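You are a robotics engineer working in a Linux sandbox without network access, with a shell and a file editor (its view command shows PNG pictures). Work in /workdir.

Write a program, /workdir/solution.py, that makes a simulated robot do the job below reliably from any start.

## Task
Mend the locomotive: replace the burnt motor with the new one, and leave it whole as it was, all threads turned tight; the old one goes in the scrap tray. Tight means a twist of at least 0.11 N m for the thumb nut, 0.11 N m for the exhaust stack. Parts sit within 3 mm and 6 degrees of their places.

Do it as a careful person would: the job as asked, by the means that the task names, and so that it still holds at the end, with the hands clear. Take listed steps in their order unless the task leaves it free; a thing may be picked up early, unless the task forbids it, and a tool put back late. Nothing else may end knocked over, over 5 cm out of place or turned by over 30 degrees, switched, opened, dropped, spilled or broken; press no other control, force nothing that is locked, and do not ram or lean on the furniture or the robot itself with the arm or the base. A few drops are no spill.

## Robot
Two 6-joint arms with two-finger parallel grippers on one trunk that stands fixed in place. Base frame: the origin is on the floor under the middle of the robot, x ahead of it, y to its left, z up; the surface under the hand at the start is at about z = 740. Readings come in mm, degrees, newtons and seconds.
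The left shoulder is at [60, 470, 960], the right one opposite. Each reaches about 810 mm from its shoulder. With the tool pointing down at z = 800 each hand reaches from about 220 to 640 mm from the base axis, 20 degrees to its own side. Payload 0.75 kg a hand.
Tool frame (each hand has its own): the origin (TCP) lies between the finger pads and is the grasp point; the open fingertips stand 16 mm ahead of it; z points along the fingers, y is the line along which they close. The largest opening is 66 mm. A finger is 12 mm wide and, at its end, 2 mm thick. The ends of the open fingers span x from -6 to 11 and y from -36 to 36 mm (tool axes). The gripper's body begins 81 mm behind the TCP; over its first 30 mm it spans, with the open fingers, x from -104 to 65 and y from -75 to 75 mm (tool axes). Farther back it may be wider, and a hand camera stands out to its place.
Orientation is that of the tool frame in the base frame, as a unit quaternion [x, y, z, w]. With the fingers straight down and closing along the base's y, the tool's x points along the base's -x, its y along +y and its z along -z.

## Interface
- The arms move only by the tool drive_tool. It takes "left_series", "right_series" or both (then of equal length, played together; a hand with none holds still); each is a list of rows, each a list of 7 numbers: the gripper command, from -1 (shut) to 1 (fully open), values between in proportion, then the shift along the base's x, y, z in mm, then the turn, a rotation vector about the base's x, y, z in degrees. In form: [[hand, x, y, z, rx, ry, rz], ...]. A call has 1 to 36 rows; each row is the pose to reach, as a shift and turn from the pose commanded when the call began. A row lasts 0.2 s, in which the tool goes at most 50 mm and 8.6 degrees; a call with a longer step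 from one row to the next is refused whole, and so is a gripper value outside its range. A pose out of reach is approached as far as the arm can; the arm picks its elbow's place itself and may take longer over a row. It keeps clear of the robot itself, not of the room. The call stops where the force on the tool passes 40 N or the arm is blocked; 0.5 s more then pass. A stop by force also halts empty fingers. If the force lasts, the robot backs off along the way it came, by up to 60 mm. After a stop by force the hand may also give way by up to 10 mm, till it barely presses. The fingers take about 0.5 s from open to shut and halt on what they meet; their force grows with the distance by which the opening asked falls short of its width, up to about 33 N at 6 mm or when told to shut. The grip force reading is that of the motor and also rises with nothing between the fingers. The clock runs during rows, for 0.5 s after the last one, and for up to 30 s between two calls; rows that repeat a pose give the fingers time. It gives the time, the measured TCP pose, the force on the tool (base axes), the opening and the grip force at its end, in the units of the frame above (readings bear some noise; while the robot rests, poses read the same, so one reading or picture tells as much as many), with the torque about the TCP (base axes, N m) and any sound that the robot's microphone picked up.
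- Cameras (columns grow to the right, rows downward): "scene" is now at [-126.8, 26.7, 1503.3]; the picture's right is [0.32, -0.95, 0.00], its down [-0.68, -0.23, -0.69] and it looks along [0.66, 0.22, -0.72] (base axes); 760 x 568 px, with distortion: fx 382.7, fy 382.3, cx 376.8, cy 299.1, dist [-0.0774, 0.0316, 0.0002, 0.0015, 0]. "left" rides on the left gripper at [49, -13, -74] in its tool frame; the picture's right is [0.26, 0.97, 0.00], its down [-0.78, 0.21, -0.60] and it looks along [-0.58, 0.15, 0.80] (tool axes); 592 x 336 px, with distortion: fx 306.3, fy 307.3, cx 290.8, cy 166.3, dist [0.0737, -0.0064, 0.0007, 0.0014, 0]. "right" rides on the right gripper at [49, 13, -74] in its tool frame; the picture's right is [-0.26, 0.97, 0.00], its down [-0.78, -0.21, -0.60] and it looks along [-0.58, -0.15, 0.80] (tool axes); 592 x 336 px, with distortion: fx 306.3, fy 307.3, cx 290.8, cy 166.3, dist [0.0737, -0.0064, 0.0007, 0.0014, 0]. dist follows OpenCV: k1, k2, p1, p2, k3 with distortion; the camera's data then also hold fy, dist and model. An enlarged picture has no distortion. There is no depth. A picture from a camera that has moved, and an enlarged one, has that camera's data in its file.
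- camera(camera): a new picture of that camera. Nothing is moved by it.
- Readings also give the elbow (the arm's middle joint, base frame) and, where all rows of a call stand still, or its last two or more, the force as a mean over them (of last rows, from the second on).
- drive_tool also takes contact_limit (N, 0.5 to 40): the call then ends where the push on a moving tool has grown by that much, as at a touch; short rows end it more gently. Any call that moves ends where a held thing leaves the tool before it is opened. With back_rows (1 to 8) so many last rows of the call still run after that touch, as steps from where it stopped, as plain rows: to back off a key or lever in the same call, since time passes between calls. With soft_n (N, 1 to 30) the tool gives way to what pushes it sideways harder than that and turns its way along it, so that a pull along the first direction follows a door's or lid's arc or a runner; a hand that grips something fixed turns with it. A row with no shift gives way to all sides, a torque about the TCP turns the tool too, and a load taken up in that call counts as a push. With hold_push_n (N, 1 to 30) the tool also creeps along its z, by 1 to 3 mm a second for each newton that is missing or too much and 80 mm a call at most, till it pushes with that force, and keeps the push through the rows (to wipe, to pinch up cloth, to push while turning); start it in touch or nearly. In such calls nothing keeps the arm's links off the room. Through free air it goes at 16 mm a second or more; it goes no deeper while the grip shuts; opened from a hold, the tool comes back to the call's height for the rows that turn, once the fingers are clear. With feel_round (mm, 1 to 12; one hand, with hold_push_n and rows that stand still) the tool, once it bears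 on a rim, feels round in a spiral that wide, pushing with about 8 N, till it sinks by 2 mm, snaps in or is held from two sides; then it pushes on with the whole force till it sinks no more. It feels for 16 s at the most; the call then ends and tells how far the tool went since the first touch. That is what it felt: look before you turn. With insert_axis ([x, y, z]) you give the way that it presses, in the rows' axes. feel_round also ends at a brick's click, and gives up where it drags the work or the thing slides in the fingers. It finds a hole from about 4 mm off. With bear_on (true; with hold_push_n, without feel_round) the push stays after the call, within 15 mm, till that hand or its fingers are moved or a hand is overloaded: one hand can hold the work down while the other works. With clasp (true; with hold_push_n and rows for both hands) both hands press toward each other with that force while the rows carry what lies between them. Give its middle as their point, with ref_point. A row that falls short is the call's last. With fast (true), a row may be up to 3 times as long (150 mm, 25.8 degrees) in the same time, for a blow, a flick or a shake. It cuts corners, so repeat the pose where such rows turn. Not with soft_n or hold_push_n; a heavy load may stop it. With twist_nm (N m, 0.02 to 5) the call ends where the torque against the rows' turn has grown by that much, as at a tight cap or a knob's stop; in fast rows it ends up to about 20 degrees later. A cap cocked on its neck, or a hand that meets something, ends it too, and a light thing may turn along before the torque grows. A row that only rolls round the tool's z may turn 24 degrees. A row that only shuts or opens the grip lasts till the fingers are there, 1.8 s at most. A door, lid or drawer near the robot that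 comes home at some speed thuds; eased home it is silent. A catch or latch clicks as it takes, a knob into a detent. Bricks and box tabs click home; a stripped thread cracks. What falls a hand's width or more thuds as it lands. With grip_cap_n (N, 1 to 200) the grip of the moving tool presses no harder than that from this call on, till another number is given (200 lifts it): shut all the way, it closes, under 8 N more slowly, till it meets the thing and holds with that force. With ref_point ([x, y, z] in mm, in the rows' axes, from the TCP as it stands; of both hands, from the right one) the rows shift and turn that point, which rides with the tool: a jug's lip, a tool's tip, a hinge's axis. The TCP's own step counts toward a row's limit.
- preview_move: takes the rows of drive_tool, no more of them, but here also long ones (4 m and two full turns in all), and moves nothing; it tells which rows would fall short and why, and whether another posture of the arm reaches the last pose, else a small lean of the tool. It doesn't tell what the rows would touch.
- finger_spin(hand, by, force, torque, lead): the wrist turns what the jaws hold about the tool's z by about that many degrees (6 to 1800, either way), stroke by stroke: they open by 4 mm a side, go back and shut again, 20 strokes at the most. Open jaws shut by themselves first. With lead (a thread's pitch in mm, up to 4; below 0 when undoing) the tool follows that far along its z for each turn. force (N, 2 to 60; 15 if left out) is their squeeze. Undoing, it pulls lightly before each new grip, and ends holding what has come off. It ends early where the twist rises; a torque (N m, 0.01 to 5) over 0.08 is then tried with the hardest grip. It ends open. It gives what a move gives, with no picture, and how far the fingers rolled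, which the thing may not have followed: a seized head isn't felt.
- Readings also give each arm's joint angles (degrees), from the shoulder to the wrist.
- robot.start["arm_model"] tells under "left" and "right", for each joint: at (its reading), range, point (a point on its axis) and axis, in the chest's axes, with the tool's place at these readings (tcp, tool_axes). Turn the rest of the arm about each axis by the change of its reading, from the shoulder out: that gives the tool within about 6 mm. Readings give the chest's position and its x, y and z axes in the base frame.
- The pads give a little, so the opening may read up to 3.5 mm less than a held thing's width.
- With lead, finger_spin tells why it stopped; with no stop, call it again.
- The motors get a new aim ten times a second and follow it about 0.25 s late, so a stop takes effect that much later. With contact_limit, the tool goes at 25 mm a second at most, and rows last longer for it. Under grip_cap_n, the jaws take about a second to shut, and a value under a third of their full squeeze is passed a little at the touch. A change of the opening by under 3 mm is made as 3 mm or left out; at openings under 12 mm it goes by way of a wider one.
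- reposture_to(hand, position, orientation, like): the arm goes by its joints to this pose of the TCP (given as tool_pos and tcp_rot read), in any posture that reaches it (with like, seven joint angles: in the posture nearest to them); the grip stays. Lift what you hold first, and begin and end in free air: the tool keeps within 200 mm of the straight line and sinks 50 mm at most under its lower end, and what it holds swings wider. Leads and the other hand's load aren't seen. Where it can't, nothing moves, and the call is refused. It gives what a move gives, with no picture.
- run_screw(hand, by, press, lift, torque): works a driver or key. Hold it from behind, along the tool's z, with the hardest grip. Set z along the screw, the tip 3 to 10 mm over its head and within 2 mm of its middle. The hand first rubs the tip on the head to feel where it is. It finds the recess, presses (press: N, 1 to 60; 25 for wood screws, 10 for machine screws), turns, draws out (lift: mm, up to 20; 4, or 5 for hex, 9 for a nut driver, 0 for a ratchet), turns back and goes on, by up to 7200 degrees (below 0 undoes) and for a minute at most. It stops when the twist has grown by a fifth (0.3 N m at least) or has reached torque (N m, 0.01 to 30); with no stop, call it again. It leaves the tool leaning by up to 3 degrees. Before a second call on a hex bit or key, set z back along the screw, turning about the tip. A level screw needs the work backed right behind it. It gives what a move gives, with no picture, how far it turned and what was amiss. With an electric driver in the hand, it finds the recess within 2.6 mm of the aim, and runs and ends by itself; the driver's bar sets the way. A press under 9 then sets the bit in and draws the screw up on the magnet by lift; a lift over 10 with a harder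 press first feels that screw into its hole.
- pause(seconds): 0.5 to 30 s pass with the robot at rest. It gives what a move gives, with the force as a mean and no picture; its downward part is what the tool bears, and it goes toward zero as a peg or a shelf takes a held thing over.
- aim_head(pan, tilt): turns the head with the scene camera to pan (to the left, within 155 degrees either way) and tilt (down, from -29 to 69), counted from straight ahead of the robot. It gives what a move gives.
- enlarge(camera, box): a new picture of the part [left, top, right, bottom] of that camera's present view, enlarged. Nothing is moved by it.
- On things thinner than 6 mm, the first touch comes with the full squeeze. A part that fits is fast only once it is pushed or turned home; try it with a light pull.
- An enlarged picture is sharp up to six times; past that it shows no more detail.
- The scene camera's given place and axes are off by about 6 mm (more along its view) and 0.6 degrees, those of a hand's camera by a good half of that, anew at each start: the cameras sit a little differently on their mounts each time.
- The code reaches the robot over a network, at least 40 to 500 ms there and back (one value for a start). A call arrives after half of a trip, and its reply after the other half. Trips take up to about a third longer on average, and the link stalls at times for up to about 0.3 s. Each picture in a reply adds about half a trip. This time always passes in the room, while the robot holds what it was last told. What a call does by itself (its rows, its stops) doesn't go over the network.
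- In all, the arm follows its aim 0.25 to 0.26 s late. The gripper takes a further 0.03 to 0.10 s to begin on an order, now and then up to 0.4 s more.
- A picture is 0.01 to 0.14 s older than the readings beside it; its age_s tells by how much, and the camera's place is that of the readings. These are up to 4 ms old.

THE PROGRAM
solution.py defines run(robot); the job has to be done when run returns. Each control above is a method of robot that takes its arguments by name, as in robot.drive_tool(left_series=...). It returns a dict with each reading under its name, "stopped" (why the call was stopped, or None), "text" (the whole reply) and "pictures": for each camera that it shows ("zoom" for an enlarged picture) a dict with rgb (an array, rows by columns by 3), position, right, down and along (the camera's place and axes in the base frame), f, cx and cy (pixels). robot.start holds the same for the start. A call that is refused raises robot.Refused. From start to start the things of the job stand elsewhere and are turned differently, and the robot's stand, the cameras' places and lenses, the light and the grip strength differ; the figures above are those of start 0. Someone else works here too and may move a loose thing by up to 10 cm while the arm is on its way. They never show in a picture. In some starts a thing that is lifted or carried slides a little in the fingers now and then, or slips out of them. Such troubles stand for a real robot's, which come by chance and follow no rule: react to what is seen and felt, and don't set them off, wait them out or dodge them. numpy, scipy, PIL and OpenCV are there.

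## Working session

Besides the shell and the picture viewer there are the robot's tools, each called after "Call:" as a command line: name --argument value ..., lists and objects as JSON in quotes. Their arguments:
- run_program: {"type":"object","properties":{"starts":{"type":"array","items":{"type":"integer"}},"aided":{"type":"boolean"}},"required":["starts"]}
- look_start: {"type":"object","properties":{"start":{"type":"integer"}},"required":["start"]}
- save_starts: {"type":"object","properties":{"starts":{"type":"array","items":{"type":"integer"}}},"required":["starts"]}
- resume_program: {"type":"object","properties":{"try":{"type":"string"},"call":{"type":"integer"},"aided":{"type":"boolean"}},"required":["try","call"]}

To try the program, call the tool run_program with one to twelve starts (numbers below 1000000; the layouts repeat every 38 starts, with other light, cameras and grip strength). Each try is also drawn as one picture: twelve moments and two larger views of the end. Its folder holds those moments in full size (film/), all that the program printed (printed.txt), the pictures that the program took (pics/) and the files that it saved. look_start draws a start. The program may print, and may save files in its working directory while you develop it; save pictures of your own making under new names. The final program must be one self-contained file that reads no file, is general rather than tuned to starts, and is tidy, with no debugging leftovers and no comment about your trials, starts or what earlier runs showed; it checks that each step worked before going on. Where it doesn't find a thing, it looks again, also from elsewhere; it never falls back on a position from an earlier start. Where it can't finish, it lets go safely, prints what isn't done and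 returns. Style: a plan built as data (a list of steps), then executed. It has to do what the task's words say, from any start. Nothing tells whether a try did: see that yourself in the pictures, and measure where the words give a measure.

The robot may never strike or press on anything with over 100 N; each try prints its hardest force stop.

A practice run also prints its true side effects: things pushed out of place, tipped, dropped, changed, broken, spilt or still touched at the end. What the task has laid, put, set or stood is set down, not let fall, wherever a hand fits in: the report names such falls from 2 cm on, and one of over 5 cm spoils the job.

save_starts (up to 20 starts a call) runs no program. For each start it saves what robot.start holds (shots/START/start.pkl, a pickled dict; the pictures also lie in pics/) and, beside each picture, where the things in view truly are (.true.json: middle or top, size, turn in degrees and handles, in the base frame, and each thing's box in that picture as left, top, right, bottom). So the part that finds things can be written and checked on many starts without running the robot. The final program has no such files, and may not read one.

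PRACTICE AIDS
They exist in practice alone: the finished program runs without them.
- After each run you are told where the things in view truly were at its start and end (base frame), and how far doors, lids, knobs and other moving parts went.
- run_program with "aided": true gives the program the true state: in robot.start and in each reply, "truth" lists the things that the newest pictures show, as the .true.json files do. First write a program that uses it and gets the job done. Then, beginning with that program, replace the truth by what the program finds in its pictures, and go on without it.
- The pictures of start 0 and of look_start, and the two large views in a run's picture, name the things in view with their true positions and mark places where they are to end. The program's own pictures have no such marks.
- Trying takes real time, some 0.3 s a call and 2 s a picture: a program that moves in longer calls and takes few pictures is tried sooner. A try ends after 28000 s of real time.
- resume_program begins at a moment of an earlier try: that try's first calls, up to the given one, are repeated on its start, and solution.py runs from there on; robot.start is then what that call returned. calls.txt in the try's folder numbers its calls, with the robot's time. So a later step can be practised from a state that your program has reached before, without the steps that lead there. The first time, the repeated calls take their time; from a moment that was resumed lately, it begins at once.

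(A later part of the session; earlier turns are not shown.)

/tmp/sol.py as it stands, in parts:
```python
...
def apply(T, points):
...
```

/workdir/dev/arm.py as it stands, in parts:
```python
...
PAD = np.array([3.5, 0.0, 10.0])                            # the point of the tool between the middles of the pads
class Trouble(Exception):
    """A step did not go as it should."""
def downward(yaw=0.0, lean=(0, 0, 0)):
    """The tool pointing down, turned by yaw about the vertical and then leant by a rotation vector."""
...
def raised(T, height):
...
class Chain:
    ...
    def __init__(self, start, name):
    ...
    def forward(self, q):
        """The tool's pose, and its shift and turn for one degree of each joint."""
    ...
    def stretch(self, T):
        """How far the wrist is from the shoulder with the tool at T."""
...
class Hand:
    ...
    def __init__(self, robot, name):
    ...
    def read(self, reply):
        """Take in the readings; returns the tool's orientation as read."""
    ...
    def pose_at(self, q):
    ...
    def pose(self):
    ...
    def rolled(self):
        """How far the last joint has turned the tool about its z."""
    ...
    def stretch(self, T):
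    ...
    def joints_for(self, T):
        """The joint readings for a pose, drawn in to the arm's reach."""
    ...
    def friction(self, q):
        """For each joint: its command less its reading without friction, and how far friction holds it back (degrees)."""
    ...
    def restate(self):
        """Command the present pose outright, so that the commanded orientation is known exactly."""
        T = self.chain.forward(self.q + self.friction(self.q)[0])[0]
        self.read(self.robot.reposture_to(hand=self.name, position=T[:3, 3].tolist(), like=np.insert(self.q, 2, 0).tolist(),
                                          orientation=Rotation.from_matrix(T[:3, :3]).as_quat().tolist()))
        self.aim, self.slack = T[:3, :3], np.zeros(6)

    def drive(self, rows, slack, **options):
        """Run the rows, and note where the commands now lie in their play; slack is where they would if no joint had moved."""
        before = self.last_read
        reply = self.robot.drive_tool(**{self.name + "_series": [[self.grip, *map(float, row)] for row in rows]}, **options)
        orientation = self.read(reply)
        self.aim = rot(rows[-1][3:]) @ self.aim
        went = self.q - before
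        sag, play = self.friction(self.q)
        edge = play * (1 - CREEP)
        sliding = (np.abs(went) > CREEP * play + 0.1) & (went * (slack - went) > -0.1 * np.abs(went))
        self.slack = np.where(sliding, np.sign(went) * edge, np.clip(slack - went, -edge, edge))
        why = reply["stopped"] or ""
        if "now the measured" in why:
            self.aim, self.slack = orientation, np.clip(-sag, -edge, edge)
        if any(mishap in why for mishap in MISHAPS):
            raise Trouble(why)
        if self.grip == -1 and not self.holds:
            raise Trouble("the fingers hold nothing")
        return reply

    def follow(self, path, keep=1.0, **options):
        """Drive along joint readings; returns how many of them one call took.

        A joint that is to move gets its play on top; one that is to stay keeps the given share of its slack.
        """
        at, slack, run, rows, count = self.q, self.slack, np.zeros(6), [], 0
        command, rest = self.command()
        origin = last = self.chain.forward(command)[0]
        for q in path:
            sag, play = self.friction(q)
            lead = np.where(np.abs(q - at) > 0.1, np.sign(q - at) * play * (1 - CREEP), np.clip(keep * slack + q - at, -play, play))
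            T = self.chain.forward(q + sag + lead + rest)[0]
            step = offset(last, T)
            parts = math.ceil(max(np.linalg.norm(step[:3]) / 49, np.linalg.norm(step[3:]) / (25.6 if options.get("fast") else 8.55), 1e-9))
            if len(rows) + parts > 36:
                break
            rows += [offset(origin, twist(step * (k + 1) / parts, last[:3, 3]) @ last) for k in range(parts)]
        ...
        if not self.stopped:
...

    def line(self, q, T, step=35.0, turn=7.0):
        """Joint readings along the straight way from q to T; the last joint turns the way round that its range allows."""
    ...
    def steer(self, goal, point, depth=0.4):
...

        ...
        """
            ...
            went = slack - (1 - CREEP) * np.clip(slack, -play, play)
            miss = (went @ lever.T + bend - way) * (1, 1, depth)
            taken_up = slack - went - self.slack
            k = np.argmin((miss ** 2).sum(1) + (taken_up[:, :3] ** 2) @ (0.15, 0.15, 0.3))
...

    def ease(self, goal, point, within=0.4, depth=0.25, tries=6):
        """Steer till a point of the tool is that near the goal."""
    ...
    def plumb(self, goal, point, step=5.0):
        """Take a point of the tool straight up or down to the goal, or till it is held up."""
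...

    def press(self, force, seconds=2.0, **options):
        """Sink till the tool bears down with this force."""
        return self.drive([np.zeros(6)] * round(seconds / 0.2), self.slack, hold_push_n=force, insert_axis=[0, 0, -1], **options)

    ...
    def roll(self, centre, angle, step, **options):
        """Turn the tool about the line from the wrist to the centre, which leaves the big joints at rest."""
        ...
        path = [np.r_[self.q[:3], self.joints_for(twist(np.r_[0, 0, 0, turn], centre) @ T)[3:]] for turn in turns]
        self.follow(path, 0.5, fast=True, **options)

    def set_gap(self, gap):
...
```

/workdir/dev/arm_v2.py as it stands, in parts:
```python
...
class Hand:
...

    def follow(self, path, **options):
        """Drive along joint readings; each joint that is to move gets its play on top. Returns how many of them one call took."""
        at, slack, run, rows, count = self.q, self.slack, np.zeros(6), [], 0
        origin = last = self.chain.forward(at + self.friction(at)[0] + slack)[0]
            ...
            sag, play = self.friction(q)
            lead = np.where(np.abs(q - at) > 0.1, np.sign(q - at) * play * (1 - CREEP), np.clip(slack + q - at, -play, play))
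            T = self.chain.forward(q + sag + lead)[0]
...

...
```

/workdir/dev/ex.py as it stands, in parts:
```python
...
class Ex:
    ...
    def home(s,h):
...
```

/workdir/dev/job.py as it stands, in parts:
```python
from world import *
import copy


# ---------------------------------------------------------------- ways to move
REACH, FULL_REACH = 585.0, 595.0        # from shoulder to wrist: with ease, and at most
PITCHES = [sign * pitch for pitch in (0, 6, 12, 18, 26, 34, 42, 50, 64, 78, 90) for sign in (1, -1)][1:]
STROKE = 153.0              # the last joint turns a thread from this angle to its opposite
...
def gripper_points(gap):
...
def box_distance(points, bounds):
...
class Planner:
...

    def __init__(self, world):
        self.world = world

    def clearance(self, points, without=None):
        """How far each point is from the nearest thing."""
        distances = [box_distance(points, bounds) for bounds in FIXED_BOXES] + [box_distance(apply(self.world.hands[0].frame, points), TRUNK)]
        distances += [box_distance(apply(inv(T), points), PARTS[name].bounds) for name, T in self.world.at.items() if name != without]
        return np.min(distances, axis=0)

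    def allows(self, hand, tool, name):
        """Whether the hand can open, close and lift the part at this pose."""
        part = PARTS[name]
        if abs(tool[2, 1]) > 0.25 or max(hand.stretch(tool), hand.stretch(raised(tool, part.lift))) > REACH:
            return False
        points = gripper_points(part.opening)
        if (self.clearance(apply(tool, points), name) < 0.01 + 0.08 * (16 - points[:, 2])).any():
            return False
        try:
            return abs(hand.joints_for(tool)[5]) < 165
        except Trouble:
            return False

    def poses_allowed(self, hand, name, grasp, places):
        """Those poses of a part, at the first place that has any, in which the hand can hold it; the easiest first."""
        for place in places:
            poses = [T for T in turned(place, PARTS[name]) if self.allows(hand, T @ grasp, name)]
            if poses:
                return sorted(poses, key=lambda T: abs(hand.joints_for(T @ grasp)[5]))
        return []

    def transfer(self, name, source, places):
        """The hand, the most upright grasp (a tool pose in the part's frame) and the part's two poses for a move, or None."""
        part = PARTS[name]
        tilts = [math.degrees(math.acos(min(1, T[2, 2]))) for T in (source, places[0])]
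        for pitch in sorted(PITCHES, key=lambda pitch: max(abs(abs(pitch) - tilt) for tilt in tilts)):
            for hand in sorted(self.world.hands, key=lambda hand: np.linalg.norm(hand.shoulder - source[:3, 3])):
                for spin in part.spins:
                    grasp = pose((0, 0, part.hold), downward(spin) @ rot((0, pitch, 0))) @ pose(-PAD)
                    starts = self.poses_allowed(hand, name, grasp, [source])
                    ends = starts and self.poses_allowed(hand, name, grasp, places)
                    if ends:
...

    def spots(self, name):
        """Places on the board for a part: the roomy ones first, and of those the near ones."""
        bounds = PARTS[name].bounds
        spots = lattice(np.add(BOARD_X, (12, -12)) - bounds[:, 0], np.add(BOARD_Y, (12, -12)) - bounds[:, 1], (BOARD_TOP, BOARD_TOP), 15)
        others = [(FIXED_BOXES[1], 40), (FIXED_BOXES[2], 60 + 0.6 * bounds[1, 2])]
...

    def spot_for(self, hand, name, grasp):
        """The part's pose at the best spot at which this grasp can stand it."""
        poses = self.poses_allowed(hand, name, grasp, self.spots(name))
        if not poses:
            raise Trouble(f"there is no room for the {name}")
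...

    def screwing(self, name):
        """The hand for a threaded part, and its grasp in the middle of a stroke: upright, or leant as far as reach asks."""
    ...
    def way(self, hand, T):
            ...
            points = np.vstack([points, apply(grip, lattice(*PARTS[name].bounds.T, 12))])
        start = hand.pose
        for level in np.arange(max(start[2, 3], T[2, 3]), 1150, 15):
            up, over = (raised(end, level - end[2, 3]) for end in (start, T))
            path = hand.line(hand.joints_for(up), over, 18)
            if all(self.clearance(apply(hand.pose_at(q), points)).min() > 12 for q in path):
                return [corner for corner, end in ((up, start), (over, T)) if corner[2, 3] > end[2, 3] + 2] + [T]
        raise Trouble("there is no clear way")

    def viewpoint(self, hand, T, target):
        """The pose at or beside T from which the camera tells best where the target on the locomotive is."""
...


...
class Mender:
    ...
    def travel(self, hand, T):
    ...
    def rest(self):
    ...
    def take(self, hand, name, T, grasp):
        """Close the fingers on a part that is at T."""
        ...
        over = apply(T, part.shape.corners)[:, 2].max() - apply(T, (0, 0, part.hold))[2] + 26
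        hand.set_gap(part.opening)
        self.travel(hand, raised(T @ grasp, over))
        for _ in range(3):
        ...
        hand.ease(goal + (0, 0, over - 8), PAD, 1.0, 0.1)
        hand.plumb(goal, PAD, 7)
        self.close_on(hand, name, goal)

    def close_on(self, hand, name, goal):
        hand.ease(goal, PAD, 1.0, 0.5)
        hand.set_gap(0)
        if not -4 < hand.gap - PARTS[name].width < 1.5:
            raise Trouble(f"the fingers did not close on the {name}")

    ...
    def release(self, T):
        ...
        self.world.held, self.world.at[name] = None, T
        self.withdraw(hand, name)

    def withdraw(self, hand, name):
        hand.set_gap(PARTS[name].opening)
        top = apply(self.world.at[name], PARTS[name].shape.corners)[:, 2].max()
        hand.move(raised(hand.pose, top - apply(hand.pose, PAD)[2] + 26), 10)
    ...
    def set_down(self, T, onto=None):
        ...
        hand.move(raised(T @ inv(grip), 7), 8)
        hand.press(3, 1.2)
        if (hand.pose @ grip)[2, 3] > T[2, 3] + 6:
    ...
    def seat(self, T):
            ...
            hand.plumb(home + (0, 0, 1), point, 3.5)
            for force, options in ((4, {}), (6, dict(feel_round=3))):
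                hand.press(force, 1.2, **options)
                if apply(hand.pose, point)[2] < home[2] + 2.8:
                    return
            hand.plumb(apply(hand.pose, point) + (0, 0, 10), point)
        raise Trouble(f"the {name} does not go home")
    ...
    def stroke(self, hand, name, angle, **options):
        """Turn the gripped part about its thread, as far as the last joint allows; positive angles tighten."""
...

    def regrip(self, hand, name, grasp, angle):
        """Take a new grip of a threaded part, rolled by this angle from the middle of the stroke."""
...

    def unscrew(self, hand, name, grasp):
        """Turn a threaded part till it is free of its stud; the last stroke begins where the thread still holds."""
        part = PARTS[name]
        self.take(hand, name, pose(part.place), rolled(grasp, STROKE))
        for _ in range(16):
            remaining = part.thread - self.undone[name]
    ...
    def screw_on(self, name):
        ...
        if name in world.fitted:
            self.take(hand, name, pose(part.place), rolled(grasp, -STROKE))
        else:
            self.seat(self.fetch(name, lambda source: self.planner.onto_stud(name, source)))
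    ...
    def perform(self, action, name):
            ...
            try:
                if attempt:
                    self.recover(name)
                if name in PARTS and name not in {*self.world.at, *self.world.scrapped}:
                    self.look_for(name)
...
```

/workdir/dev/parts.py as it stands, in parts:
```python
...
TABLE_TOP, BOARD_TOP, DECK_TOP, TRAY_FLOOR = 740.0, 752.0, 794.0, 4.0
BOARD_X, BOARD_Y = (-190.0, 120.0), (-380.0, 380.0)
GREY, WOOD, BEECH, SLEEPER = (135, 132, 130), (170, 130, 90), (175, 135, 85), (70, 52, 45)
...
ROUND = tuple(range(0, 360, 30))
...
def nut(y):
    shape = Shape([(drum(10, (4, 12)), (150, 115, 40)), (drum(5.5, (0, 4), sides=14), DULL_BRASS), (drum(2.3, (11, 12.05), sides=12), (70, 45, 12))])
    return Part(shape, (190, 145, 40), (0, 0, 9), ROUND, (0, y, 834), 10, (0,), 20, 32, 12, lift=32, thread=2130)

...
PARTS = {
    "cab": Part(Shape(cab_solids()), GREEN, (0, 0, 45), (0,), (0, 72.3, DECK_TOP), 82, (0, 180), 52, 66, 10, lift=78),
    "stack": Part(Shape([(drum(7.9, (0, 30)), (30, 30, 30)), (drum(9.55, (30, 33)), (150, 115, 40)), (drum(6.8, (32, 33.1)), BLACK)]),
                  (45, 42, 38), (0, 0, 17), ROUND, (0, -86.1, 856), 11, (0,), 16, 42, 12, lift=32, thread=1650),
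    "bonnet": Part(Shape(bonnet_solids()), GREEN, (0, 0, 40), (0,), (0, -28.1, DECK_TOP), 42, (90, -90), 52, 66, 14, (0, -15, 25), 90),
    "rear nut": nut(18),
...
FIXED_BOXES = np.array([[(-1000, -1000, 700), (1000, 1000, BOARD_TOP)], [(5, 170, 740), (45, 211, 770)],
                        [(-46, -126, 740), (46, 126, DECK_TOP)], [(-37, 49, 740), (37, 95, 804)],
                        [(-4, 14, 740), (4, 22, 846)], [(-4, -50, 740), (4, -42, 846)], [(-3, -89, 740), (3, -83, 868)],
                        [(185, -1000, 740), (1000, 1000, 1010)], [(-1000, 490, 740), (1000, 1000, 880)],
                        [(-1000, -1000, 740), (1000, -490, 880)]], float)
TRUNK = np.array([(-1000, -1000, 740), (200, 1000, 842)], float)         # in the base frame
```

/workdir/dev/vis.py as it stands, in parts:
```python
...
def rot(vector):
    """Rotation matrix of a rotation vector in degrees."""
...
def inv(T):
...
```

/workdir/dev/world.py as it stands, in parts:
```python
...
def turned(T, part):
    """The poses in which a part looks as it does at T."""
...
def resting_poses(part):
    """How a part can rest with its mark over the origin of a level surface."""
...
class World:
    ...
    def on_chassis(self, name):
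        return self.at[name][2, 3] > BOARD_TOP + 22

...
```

View /tmp/m.png

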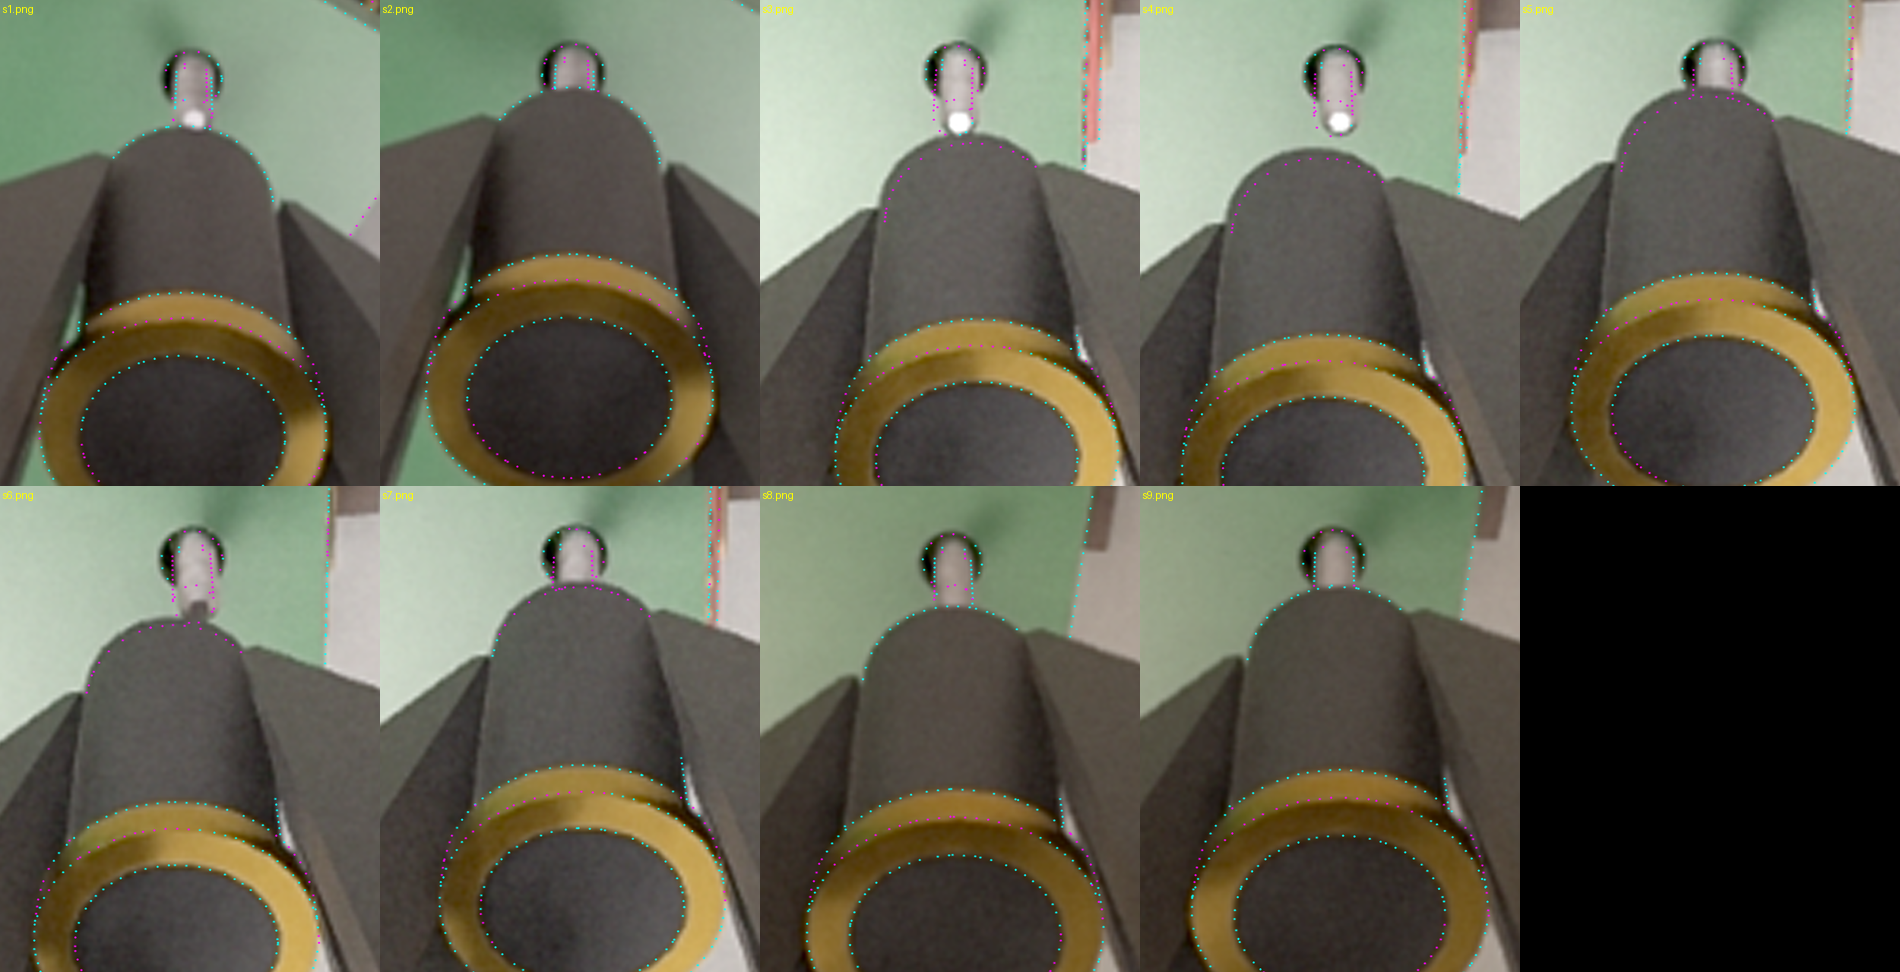

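```bash
cd /workdir/runs; for s in 6 0 3 2; do sed -n '/STEP 8/,/STEP 9/p' 042_start$s/out.txt | cut -c1-200 | grep -v 'g/sight_over'; done; python ../dev/trace.py 042_start6 405 432 | cut -c1-200
```

```text
STEP 8 put_on new motor
   plan new motor left pitch 12 J6 [-4, 137] stretch [476, 578] to [  0. -14. 779.] lean [-9.8  6.9] [ -0. -12.]
   385 sight_loose/sight new motor x [-3.9  1.8 -2.3  0.  -0.2 -0.1] s0.81 n128
   387 sight_loose/sight new motor x [ 0.  -0.2 -0.6 -0.  -0.1  0. ] s0.72 n128
   396 shut gap 22.0 pad [-13.9 255.6 781.6] tilt [-8.6  6.4]
   viewpoint [0. 0.]
   404 take_bearings/sight_loco loco x [-0.8  0.1 -0.6  0.1  0.1 -0.2] s0.67 n515
   404 sight_held/sight new motor x [ 0.7  0.2  0.7  1.1 -0.3 -0.2] s0.50 n161
   406 take_bearings/sight_loco loco x [ 0.1  0.   0.1 -0.1 -0.  -0. ] s0.68 n503
   406 sight_held/sight new motor x [-0.  -0.1  0.1 -0.8  0.2 -0.1] s0.52 n161
   407 sight_over_place/sight new motor x [ 0.9 -0.1  0.7 -0.  -0.  -0. ] s0.25 n32
   407 hangs at [ 0.4  0.5 41.3 -0.6  0.6 90.2]
   409 take_bearings/sight_loco loco x [-0.3 -0.3  0.3 -0.  -0.1 -0.1] s0.64 n568
   409 sight_held/sight new motor x [-0.   0.  -0.  -0.2 -0.  -0.2] s0.61 n161
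   410 sight_over_place/sight new motor x [ 0.9 -0.2  0.7  0.  -0.   0. ] s0.50 n31
   410 hangs at [ 0.1 -0.1 26.  -0.1 -0.1 89.5]
   415 ease x5 miss [0.1 0.  1.7]
   416 plumb x1 miss [ 1.4 -1.8 21.5]
   417 press (4, 1.2) {} foot [  3.5 -18.5 795. ] F [5.9, -4.9, 10.0] | 
   STOP 418 drive_tool stopped in row 6 (left hand): it sank and bears again, or is held from two sides; the commanded pose is now the measured one
   418 press (6, 1.2) {'feel_round': 3} foot [ -1.8 -15.  786.4] F [6.6, -5.6, 0.8] | the left tool went since the first touch: [-5.3, 4.6, -8.9] / stopped in row 6 (left hand): it sank and bears agai
   419 plumb x1 miss [ 1.7 -2.1  1.9]
   421 take_bearings/sight_loco loco x [ 0.1  0.   0.1  0.  -0.  -0. ] s0.62 n572
   421 sight_held/sight new motor x [-0.2  0.3 -1.2  0.3  0.1 -0.2] s0.59 n161
   422 sight_over_place/sight new motor x [ 0.9 -0.2  0.7 -0.  -0.  -0. ] s0.49 n30
   422 hangs at [ 0.  -0.2 25.8  0.1 -0.4 89.7]
   424 ease x2 miss [-0.  -0.3  1.6]
   430 plumb x6 miss [-0.1 -0.1  0.3]
   431 press (4, 1.2) {} foot [  0.1 -14.3 780.3] F [7.6, -6.9, 6.3] | 
   437 check_fitted/confirm new motor x [-0.4 -0.2 -0.  -0.   0.  -0.1] s0.80 n114
   at [  0. -14. 779.] | true new motor [ -1. -15. 801.] y-134 t0
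== saved s8 call 440 t 689.9 real 804
STEP 9 put_on ballast
STEP 8 put_on new motor
   plan new motor left pitch 0 J6 [-12, -13] stretch [395, 538] to [  0. -14. 779.] lean [ 0. -0.] [0. 0.]
   405 sight_loose/sight new motor x [-2.  -0.5 -1.  -0.2  0.  -0.3] s0.72 n142
   407 sight_loose/sight new motor x [-0.3  0.1 -0.  -0.1  0.   0.1] s0.70 n145
   416 shut gap 22.6 pad [ -3.1 254.2 784.2] tilt [-0.5 -0.1]
   viewpoint [-65.   0.]
   423 take_bearings/sight_loco loco x [-0.5 -0.6  0.9 -0.3  0.5 -0. ] s0.60 n702
   423 sight_held/sight new motor x [ 0.7 -0.1  0.9 -0.2  0.1  0.2] s0.52 n186
   425 take_bearings/sight_loco loco x [ 0.   0.9 -0.8 -0.1  0.   0.1] s0.67 n433
   425 sight_held/sight new motor x [-0.   0.1 -0.1  0.  -0.2  0.4] s0.54 n186
   426 sight_over_place/sight new motor x [ 0.1 -0.1  0.   0.1  0.   0. ] s0.47 n79
   426 hangs at [  2.6   2.4  44.4   0.2  -0.1 -59.3]
   428 take_bearings/sight_loco loco x [-0.2 -0.2  0.2 -0.1 -0.1 -0. ] s0.65 n507
   428 sight_held/sight new motor x [-0.  -0.  -0.  -0.5 -0.1  0.1] s0.58 n184
   429 sight_over_place/sight new motor x [ 0.4  0.4  0.4  0.  -0.   0. ] s0.41 n68
   429 hangs at [ -2.   -1.8  27.2  -0.5  -0.7 -59.9]
   431 take_bearings/sight_loco loco x [ 0.1  0.   0.  -0.1 -0.  -0. ] s0.66 n488
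   431 sight_held/sight new motor x [ 0.1 -0.3 -0.7 -0.3  0.3  0.1] s0.58 n185
   432 sight_over_place/sight new motor x [ 0.  0.  0.  0.  0. -0.] s0.37 n78
   432 hangs at [  0.9   0.6  23.8  -0.2   0.4 -59.9]
   437 ease x5 miss [-0.3 -0.2  1.1]
   443 plumb x6 miss [-0.3 -0.5  0.3]
   444 press (4, 1.2) {} foot [  0.8 -15.1 779. ] F [0.5, -0.5, 7.0] | 
   450 check_fitted/confirm new motor x [ 0.2 -0.2 -0.   0.  -0.  -0.1] s0.80 n116
   at [  0. -14. 779.] | true new motor [  0. -14. 801.] y-66 t0
== saved s8 call 453 t 752.0 real 846
STEP 9 put_on ballast
STEP 8 put_on new motor
   plan new motor left pitch 42 J6 [79, 113] stretch [523, 573] to [  0. -14. 779.] lean [ -1.2 -42. ] [ -0. -42.]
   411 sight_loose/sight new motor x [-0.9 -1.3 -1.4 -0.1  0.  -0.3] s0.69 n125
   419 shut gap 22.1 pad [ 71.8 216.7 783.1] tilt [ -1.4 -41.8]
   viewpoint [0. 0.]
   427 take_bearings/sight_loco loco x [-1.1 -0.6 -0.3 -0.2  0.2 -0.3] s0.56 n552
   427 sight_held/sight new motor x [ 1.3  0.5  1.3 -0.6  0.8 -0.4] s0.73 n160
   429 take_bearings/sight_loco loco x [ 0.   0.2 -0.1  0.1  0.  -0. ] s0.56 n562
   429 sight_held/sight new motor x [ 0.2  0.1  0.2  0.2 -1.2 -0.2] s0.68 n158
   430 sight_over_place/sight new motor x [-0.1  0.3 -0.2  0.   0.1  0. ] s0.55 n104
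   430 hangs at [-0.5  0.  43.3 -0.5 -1.3 89.9]
   432 take_bearings/sight_loco loco x [-0.1 -0.2  0.3 -0.1  0.  -0. ] s0.56 n548
   432 sight_held/sight new motor x [-0.  -0.1  0.3 -0.   0.3 -0.3] s0.73 n167
   433 sight_over_place/sight new motor x [-0.1  0.2 -0.2  0.   0.  -0. ] s0.45 n99
   433 hangs at [ 1.3 -0.2 26.5 -0.2  0.1 89.8]
   439 ease x6 miss [ 0.4 -1.3  3.2]
   446 plumb x7 miss [ 0.   0.1 -0.4]
   447 press (4, 1.2) {} foot [  1.  -14.5 779.5] F [-2.8, 3.5, 8.3] | 
   453 check_fitted/confirm new motor x [ 0.1 -0.2 -0.  -0.   0.   0.1] s0.77 n110
   at [  0. -14. 779.] | true new motor [  0. -15. 801.] y139 t0
== saved s8 call 456 t 766.9 real 843
STEP 9 put_on ballast
STEP 8 put_on new motor
   plan new motor left pitch 42 J6 [73, 120] stretch [473, 575] to [  0. -14. 779.] lean [ -1.7 -42. ] [ -0. -42.]
   364 sight_loose/sight new motor x [-1.8 -0.4 -1.8 -0.2  0.1  0.1] s0.81 n127
   372 shut gap 22.4 pad [ 50.5 235.5 782.9] tilt [ -1.6 -41.9]
   viewpoint [0. 0.]
   380 take_bearings/sight_loco loco x [-1.  -0.3  0.2 -0.3 -0.4 -0.2] s0.63 n573
   380 sight_held/sight new motor x [ 0.2 -0.1  0.8  0.1  1.9 -0.2] s0.67 n180
   382 take_bearings/sight_loco loco x [0.  0.2 0.1 0.  0.  0.1] s0.64 n580
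   382 sight_held/sight new motor x [ 0.2  0.1  0.3 -0.2 -1.1 -0.4] s0.63 n166
   383 sight_over_place/sight new motor x [-0.1  0.3 -0.2  0.1  0.  -0. ] s0.55 n94
   383 hangs at [-2.1 -0.8 43.8 -0.6 -0.6 89.6]
   385 take_bearings/sight_loco loco x [-0.1 -0.1  0.2  0.  -0.  -0.1] s0.61 n552
   385 sight_held/sight new motor x [-0.2 -0.1  0.2  0.3  1.4 -0.5] s0.66 n172
   386 sight_over_place/sight new motor x [-0.   0.2  0.   0.1 -0.1 -0. ] s0.49 n93
   386 hangs at [ 2.8  2.  25.9  1.1  0.5 89.6]
   388 take_bearings/sight_loco loco x [-0.  -0.1  0.   0.   0.   0. ] s0.58 n581
   388 sight_held/sight new motor x [ 0.2 -0.1 -0.  -0.2 -1.3 -0.4] s0.73 n162
   389 sight_over_place/sight new motor x [-0.1  0.2 -0.1  0.   0.   0. ] s0.50 n91
   389 hangs at [-1.3 -2.6 24.4 -1.1 -0.6 89.2]
   391 take_bearings/sight_loco loco x [-0.1  0.2 -0.4 -0.1 -0.  -0. ] s0.63 n534
   391 sight_held/sight new motor x [-0.1 -0.2  0.1 -0.3  0.2 -0.6] s0.71 n165
   392 sight_over_place/sight new motor x [-0.   0.3 -0.1  0.  -0.  -0. ] s0.51 n90
   392 hangs at [ 2.2  2.5 23.  -0.1  0.5 89.8]
   398 ease x6 miss [-0.  -0.8  1.6]
   404 plumb x6 miss [-0.6 -0.4 -0.2]
   405 press (4, 1.2) {} foot [ -0.3 -15.6 779.7] F [-1.0, 2.7, 6.7] | 
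   411 check_fitted/confirm new motor x [-0.1 -0.3 -0.   0.   0.  -0. ] s0.80 n116
   at [  0. -14. 779.] | true new motor [  0. -14. 801.] y127 t0
== saved s8 call 414 t 679.8 real 768
STEP 9 put_on ballast
405 move g22 1 [ 3.6  5.2 -4.1] pad [  0.4 -13.1 852.9] tilt [ -0.2 -12. ] J3 42 J6 137 s [-0.3 -0.9 -0.5] felt [-0.2 -0.9  0.2] rest [0.1 0.6] 
408 move g22 2 [ -6.3  -3.2 -33.9] pad [ -0.3 -13.5 836.6] tilt [ -0.2 -10.9] J3 42 J6 137 s [0.3 0.9 0.5] felt [0.3 0.8 0.3] rest [ 0.3 -0.4] 
411 steer g22 2 [-0.3 -0.  -6.1] pad [ -0.3 -12.9 829.7] tilt [ -0.1 -10.9] J3 43 J6 137 s [0.3 0.9 0.5] felt [-0.1  0.5  0.3] rest [ 0.3 -0.5] miss [-0.2  0.7  0.1]
412 steer g22 3 [ 0.3 -1.2 -9. ] pad [  0.  -13.6 820.6] tilt [ -0.2 -10.9] J3 43 J6 137 s [0.3 0.9 0.5] felt [0.1 0.7 0.2] rest [ 0.3 -0.3] miss [ 0.2  0.  -9. ]
413 steer g22 1 [-0.1 -0.2 -0.1] pad [ -0.3 -13.3 819.3] tilt [ -0.3 -10.8] J3 43 J6 137 s [0.3 0.8 0.4] felt [0.3 0.8 0.2] rest [ 0.3 -0.4] miss [ -0.2   0.4 -10.3]
414 steer g22 4 [ 2.1 -2.5 14.3] pad [  1.1 -15.1 830.5] tilt [ -0.6 -10.5] J3 39 J6 137 s [0.3 0.9 0.3] felt [ 0.3  0.6 -0.2] rest [ 0.3 -0.8] miss [ 1.1 -1.2  1. ]
415 steer g22 2 [-0.3  0.4  5.4] pad [  0.3 -14.  831.3] tilt [ -0.8 -10.1] J3 39 J6 137 s [0.3 0.4 0.3] felt [ 0.1  0.1 -0.4] rest [ 0.3 -0.7] miss [0.1 0.  1.7]
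416 steer g22 1 [-0.7  0.  -3.6] pad [  1.4 -15.6 832.1] tilt [ -0.5 -10.6] J3 39 J6 137 s [0.3 0.4 0.5] felt [0.1 0.2 0.2] rest [ 0.3 -0.3] miss [ 1.4 -1.8  4.2]
417 g g22 6 [0. 0. 0.] pad [  3.1 -17.9 825.6] tilt [  0.2 -11.3] J3 41 J6 137 s [ 0.3  0.4 -0.5] felt [0.3 2.7 1.6] rest [0.3 1.4] 
418 g g22 6 [0. 0. 0.] pad [ -2.3 -13.8 816.9] tilt [  0.5 -12.4] J3 48 J6 136 s [-0.   0.9  0.5] felt [0.3 0.1 0.4] rest [-0.   0.6] 
419 steer g22 3 [ 0.2 -5.1 10.4] pad [ -0.5 -15.9 828.8] tilt [  0.5 -12.5] J3 45 J6 137 s [ 0.3  0.9 -0.5] felt [ 0.3  0.4 -0.5] rest [-0.1  1.3] miss [ 1.7 -2.1  6.9]
420 move g22 1 [0.7 2.6 6.1] pad [  0.1 -13.5 835.7] tilt [ -0.1 -11. ] J3 42 J6 138 s [ 0.3  0.9 -0.5] felt [ 0.3  0.6 -0.3] rest [0.  1.5] 
423 steer g22 2 [ 1.1 -0.5 -5.7] pad [  0.6 -14.8 830.9] tilt [ -0.1 -10.9] J3 41 J6 138 s [0.1 0.9 0.2] felt [ 0.   0.6 -0.1] rest [0.  1.1] miss [ 0.8 -0.9  1.4]
424 steer g22 2 [1.7 2.1 4.4] pad [ -0.1 -14.2 831.1] tilt [ -0.3 -10.7] J3 41 J6 138 s [-0.1  0.5  0.1] felt [ 0.   0.1 -0.3] rest [0. 1.] miss [-0.  -0.3  1.6]
425 steer g22 2 [ 0.8  1.4 -5.3] pad [  1.1 -15.5 830.1] tilt [  0.1 -11.1] J3 42 J6 138 s [-0.3  0.5  0.5] felt [0.  0.4 0.4] rest [-0.   1.4] miss [ 1.5 -1.8  2.5]
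426 steer g22 1 [-0.5  1.2 -2.2] pad [  1.2 -15.4 828. ] tilt [  0.1 -11.2] J3 42 J6 137 s [-0.3  0.2  0.5] felt [0.2 0.3 0.3] rest [-0.   1.9] miss [ 1.6 -1.7  3.8]
427 steer g22 2 [-2.1 -0.  -3.8] pad [ -0.5 -13.  819.9] tilt [ -0.1 -10.8] J3 44 J6 137 s [-0.1 -0.1  0.5] felt [ 0.  -0.1  0.2] rest [-0.   1.7] miss [-0.3  0.9 -0.9]
428 steer g22 2 [-3.8 -3.3 -5.3] pad [  0.3 -13.9 818.7] tilt [  0.2 -11.1] J3 44 J6 137 s [0.3 0.2 0.5] felt [0.1 0.3 0.3] rest [-0.   1.7] miss [ 0.7 -0.2  1.3]
429 steer g22 2 [-0.7  0.3 -5.4] pad [ -0.1 -14.2 815.5] tilt [  0.3 -11.2] J3 45 J6 137 s [0.3 0.3 0.5] felt [0.5 1.3 1. ] rest [-0.   1.8] miss [ 0.3 -0.5  1.6]
430 steer g22 2 [ 0.7  1.6 -6.3] pad [ -0.5 -13.7 810.7] tilt [  0.4 -11.3] J3 46 J6 137 s [0.1 0.5 0.5] felt [-0.2  1.1  0.9] rest [-0.   1.8] miss [-0.1 -0.1  0.3]
431 g g22 6 [0. 0. 0.] pad [ -0.4 -13.8 810.7] tilt [  0.5 -11.4] J3 46 J6 137 s [0.1 0.6 0.5] felt [0.3 1.6 1.2] rest [-0.   1.8] 
432 g g40 1 [0. 0. 0.] pad [ -0.6 -14.2 810.8] tilt [  0.3 -11.6] J3 46 J6 137 s [0.2 0.5 0.5] felt [ 0.   0.1 -0. ] rest [-0.   1.9] 
```

```bash
cd /workdir/dev; for f in arm world job; do cp $f.py ${f}_v3.py; done; python - <<'E'
import re
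def sub(f,a,b,n=1):
    s=open(f).read(); assert s.count(a)>=1,(f,a); open(f,'w').write(s.replace(a,b) if n==0 else s.replace(a,b,n))
# ---- arm
sub('arm.py','''        """Command the present pose outright, so that the commanded orientation is known exactly."""
        T = self.chain.forward(self.q + self.friction(self.q)[0])[0]
        self.read(self.robot.reposture_to(hand=self.name, position=T[:3, 3].tolist(), like=np.insert(self.q, 2, 0).tolist(),
                                          orientation=Rotation.from_matrix(T[:3, :3]).as_quat().tolist()))
        self.aim, self.slack = T[:3, :3], np.zeros(6)
''','''        """Command the present pose outright: the arm stops pushing, and its command is known exactly."""
        T = self.chain.forward(self.q + self.friction(self.q)[0])[0]
        try:
            self.read(self.robot.reposture_to(hand=self.name, position=T[:3, 3].tolist(), like=np.insert(self.q, 2, 0).tolist(),
                                              orientation=Rotation.from_matrix(T[:3, :3]).as_quat().tolist()))
            self.aim, self.slack = T[:3, :3], np.zeros(6)
        except self.robot.Refused as refusal:
            print(f"The {self.name} arm keeps its command: {refusal}")
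''')
sub('arm.py','''            self.aim, self.slack = orientation, np.clip(-sag, -edge, edge)
''','''            self.aim, self.slack = orientation, np.clip(-sag, -edge, edge)
            self.restate()
''')
sub('arm.py','''    def follow(self, path, keep=1.0, **options):
        """Drive along joint readings; returns how many of them one call took.

        A joint that is to move gets its play on top; one that is to stay keeps the given share of its slack.
        """
''','''    def follow(self, path, **options):
        """Drive along joint readings; returns how many of them one call took. A joint that is to move gets its play on top."""
''')
sub('arm.py','np.clip(keep * slack + q - at, -play, play)','np.clip(slack + q - at, -play, play)')
sub('arm.py','self.follow(path, 0.5, fast=True, **options)','self.follow(path, fast=True, **options)')
sub('arm.py','''            miss = (went @ lever.T + bend - way) * (1, 1, depth)
''','''            miss = went @ lever.T + bend - way
            miss[:, 2] *= depth + 0.03 * np.abs(miss[:, 2])
''')
# ---- parts
sub('parts.py','(0, y, 834), 10, (0,), 20, 32, 12','(0, y, 834), 11, (0,), 20, 34, 12')
sub('parts.py','(0, -86.1, 856), 11, (0,), 16, 42, 12','(0, -86.1, 856), 13, (0,), 16, 42, 12')
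# ---- job
sub('job.py','(0, 6, 12, 18, 26, 34, 42, 50, 64, 78, 90)','(0, 6, 12, 18, 26, 34, 42, 48, 56, 66, 78, 90)')
s=open('job.py').read()
a=s.index('    def __init__(self, world):'); b=s.index('    def spots(self, name):')
s=s[:a]+'''    def __init__(self, world):
        self.world = world
        self.care = 1.0         # scales the room that the gripper has to have

    def clearance(self, points, without=None):
        """How far each point is from the nearest thing."""
        distances = [box_distance(points, bounds) for bounds in FIXED_BOXES] + [box_distance(apply(self.world.hands[0].frame, points), TRUNK)]
        distances += [box_distance(apply(inv(T), points), PARTS[name].bounds) for name, T in self.world.at.items() if name != without]
        return np.min(distances, axis=0)

    def allows(self, hand, tool, name, parking):
        """Whether the hand can open, close and lift the part at this pose: with room to spare for parking, else with a view of it."""
        part = PARTS[name]
        if abs(tool[2, 1]) > 0.25 or max(hand.stretch(tool), hand.stretch(raised(tool, part.lift))) > REACH:
            return False
        if not parking and (tool @ hand.mount)[2, 2] > -0.32:
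            return False
        points = gripper_points(part.opening)
        if (self.clearance(apply(tool, points), name) < 0.01 + self.care * (0.14 if parking else 0.07) * (16 - points[:, 2])).any():
            return False
        try:
            return abs(hand.joints_for(tool)[5]) < 165 and hand.joints_for(raised(tool, part.lift + 40)) is not None
        except Trouble:
            return False

    def poses_allowed(self, hand, name, grasp, places, parking=False):
        """Those poses of a part, at the first place that has any, in which the hand can hold it; the easiest first."""
        for place in places:
            poses = [T for T in turned(place, PARTS[name]) if self.allows(hand, T @ grasp, name, parking)]
            if poses:
                return sorted(poses, key=lambda T: abs(hand.joints_for(T @ grasp)[5]))
        return []

    def transfer(self, name, source, places):
        """The hand, the most upright grasp (a tool pose in the part's frame) and the part's two poses for a move, or None."""
        part = PARTS[name]
        tilts = [math.degrees(math.acos(min(1, T[2, 2]))) for T in (source, places[0])]
        for pitch in sorted(PITCHES, key=lambda pitch: max(abs(abs(pitch) - tilt) for tilt in tilts)):
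            for hand in sorted(self.world.hands, key=lambda hand: np.linalg.norm(hand.shoulder - source[:3, 3])):
                for spin in part.spins:
                    grasp = pose((0, 0, part.hold), downward(spin) @ rot((0, pitch, 0))) @ pose(-PAD)
                    starts = self.poses_allowed(hand, name, grasp, [source])
                    ends = starts and self.poses_allowed(hand, name, grasp, places, places[0][2, 3] < OVER_BOARD)
                    if ends:
                        return hand, grasp, starts[0], ends[0]
        return None

    def onto_stud(self, name, source):
        """The same for the move of a threaded part to its place, gripped for the first stroke."""
        hand, grasp = self.screwing(name)
        starts = self.poses_allowed(hand, name, rolled(grasp, -STROKE), [source])
        return (hand, rolled(grasp, -STROKE), starts[0], pose(PARTS[name].place)) if starts else None

    def stopover(self, name, plan_from):
        """A move to a spot on the board from which a plan can be made; else one that turns the part where it is for such a move."""
        source, spots = self.world.at[name], self.spots(name, 40)
        stands = [T for T in resting_poses(PARTS[name]) if T[2, 2] > 0.9][::3 if PARTS[name].likeness != ROUND else 1]
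        good = list(itertools.islice((spot @ T for spot in spots for T in stands if plan_from(spot @ T)), 8))
        move = good and self.transfer(name, source, good)
        for T in (spot @ T for spot in spots[:8] for T in resting_poses(PARTS[name]) if T[2, 2] < 0.9):
            if move or not good:
                break
            move = self.transfer(name, T, good) and self.transfer(name, source, [T])
        if not move:
            raise Trouble(f"no hand can move the {name}")
        return move

'''+s[b:]
s=s.replace('''    def spots(self, name):
        """Places on the board for a part: the roomy ones first, and of those the near ones."""''','''    def spots(self, name, spacing=15):
        """Places on the board for a part: the roomy ones first, and of those the near ones."""''')
s=s.replace("(BOARD_TOP, BOARD_TOP), 15)","(BOARD_TOP, BOARD_TOP), spacing)")
s=s.replace('''        """The part's pose at the best spot at which this grasp can stand it."""
        poses = self.poses_allowed(hand, name, grasp, self.spots(name))
''','''        """The part's pose at the best spot at which this grasp can stand it, or else lay it."""
        lying = [spot @ T for spot in self.spots(name, 40) for T in resting_poses(PARTS[name]) if T[2, 2] < 0.9]
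        poses = self.poses_allowed(hand, name, grasp, self.spots(name) + lying, True)
''')
a=s.index('        start = hand.pose\n        for level'); b=s.index('    def viewpoint')
s=s[:a]+'''        start = hand.pose
        for level in np.arange(min(max(start[2, 3], T[2, 3]), 930), 1150, 15):
            up, over = (raised(end, max(0, level - end[2, 3])) for end in (start, T))
            path = hand.line(hand.joints_for(up), over, 18)
            if all(self.clearance(apply(hand.pose_at(q), points)).min() > 12 for q in path):
                return [corner for corner, end in ((up, start), (over, T)) if corner[2, 3] > end[2, 3] + 2] + [T]
        raise Trouble("there is no clear way")

'''+s[b:]
s=s.replace('''        hand.plumb(goal, PAD, 7)
        self.close_on(hand, name, goal)

    def close_on(self, hand, name, goal):
        hand.ease(goal, PAD, 1.0, 0.5)
        hand.set_gap(0)
        if not -4 < hand.gap - PARTS[name].width < 1.5:
''','''        hand.plumb(goal, PAD, 7)
        hand.ease(goal, PAD, 1.0, 0.5)
        hand.set_gap(0)
        if not -4 < hand.gap - part.width < 1.5:
''')
s=s.replace('''    def withdraw(self, hand, name):
        hand.set_gap''','''    def withdraw(self, hand, name):
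        hand.restate()
        hand.set_gap''')
s=s.replace('''            for force, options in ((4, {}), (6, dict(feel_round=3))):
                hand.press(force, 1.2, **options)
                if apply(hand.pose, point)[2] < home[2] + 2.8:
                    return
            hand.plumb(''','''            hand.press(4)
            if apply(hand.pose, point)[2] > home[2] + 2.8:
                hand.restate()
                hand.press(6, feel_round=3)
                hand.press(4)
            if apply(hand.pose, point)[2] < home[2] + 2.8:
                return
            hand.restate()
            hand.plumb(''')
s=s.replace("hand.press(3, 1.2)","hand.press(3)")
a=s.index('    def regrip'); b=s.index('    def unscrew')
s=s[:a]+'''    def grip_thread(self, hand, name, grasp, angle):
        """Take a threaded part on its stud, rolled by this angle from the middle of the stroke."""
        part = PARTS[name]
        self.take(hand, name, raised(pose(part.place), 3.0 * min(1, self.undone[name] / part.thread)), rolled(grasp, angle))

    def regrip(self, hand, name, grasp, angle):
        """Let go, roll back over the part and take it anew."""
        self.withdraw(hand, name)
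        hand.roll(apply(hand.pose, PAD), angle - hand.rolled, 24)
        self.grip_thread(hand, name, grasp, angle)

'''+s[b:]
s=s.replace("        self.take(hand, name, pose(part.place), rolled(grasp, STROKE))\n","        self.grip_thread(hand, name, grasp, STROKE)\n")
s=s.replace("            self.take(hand, name, pose(part.place), rolled(grasp, -STROKE))\n","            self.grip_thread(hand, name, grasp, -STROKE)\n")
s=s.replace('''        self.withdraw(hand, name)
        self.rest()
        if not tight''','''        self.withdraw(hand, name)
        world.at[name] = pose(part.place)
        self.rest()
        if not tight''')
s=s.replace('''            try:
                if attempt:
''','''            self.planner.care = 0.6 ** attempt
            try:
                if attempt:
''')
s=s.replace("import copy\n","import copy\nimport itertools\n")
s=s.replace('''        hand.set_gap(part.opening)
        self.travel(hand, raised(T @ grasp, over))''','''        if abs(hand.gap - part.opening) > 3:
            hand.set_gap(part.opening)
        self.travel(hand, raised(T @ grasp, over))''')
open('job.py','w').write(s)
sub('arm.py','''    def press(self, force, seconds=2.0, **options):
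        """Sink till the tool bears down with this force."""
        return self.drive([np.zeros(6)] * round(seconds / 0.2),''','''    def press(self, force, **options):
        """Sink till the tool bears down with this force."""
        return self.drive([np.zeros(6)] * 6,''')
sub('world.py','self.at[name][2, 3] > BOARD_TOP + 22','self.at[name][2, 3] > OVER_BOARD')
sub('parts.py','BOARD_X, BOARD_Y =','OVER_BOARD = BOARD_TOP + 22         # a foot that is higher does not rest on the board\nBOARD_X, BOARD_Y =')
sub('build.py','import copy\n','import copy\nimport itertools\n')
E
cat t_plan.py
```

```text
"""offline: plan the whole job for each known layout"""
from off import *
import json, glob
def world_for(n):
    M=Mender(Fake(n)); tr={t['name']:t for f in glob.glob('/workdir/shots/%d/pics/*.true.json'%n) for t in (lambda d: d if isinstance(d,list) else d.get('things',d))(json.load(open(f))) if 'centre' in t}
    C=next(np.add(tr[k]['centre'],d) for k,d in (('locomotive chassis',0),('engine bonnet',(0,28,0)),('scrap tray',(-50,290,0)),('locomotive project board',(35,0,0)),('locomotive cab',(0,-68,0))) if k in tr)*(1.,1,0)
    for h in M.hands: h.frame=pose(C); h.q=h.joints_for(M.rest_pose(h))
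    w=M.world; w.at['tray']=pose((50,-290,752)); m=tr.get('new motor',{'centre':C+(0,250,774),'tilt':0}); c=np.array(m['centre'])-C
    w.at['new motor']=pose((c[0],c[1],752)) if m['tilt']<45 else pose(c,rot((0,90,0)))@pose((0,0,-22.5))
    return M,C
def tell(r):
    h,g,a,b=r; return '%s%+d(%d,%d)'%(h.name[0],round(math.degrees(math.atan2(-(g[:3,:3].T@(0,0,1))[0],-g[2,2])*-1)),h.joints_for(a@g)[5],h.joints_for(b@g)[5])
if __name__=='__main__':
  for n in map(int,sys.argv[1:]):
    M,C=world_for(n); w,p=M.world,M.planner; out=[]; t=time.time()
    try:
      for act,name in PLAN:
        part=PARTS[name]; k=act.__name__
        if k=='set_aside':
            sp=p.spots(name)
            if part.thread: h,g=p.screwing(name); end=p.poses_allowed(h,name,rolled(g,-STROKE),sp)[0]; s='%s~%.1f'%(h.name[0],np.degrees(np.arccos(min(1,-g[2,2]))))
            else: r=p.transfer(name,w.at[name],sp); end=r[3]; s=tell(r)
            w.fitted.discard(name); s+='@%d,%d'%tuple(end[:2,3])
        else:
            f=(lambda T:p.onto_stud(name,T)) if k=='screw_on' else (lambda T:p.transfer(name,T,[w.at['tray']@pose((0,0,4))] if k=='scrap' else [pose(part.place)]))
            r=f(w.at[name]); s=''
            if not r: r=p.stopover(name,f); w.at[name]=r[3]; s='VIA '+tell(r)+'@%d,%d '%tuple(r[3][:2,3]); r=f(w.at[name])
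            s+=tell(r) if k!='screw_on' else ''; end=r[3]; (w.fitted.discard if k=='scrap' else w.fitted.add)(name)
        w.at[name]=end; out.append(name[:2]+' '+s) if s else 0
    except Exception as e: out.append('FAIL %s %r'%(name,e))
    print(n,C[:2],'%.0fs'%(time.time()-t),' | '.join(out))
```

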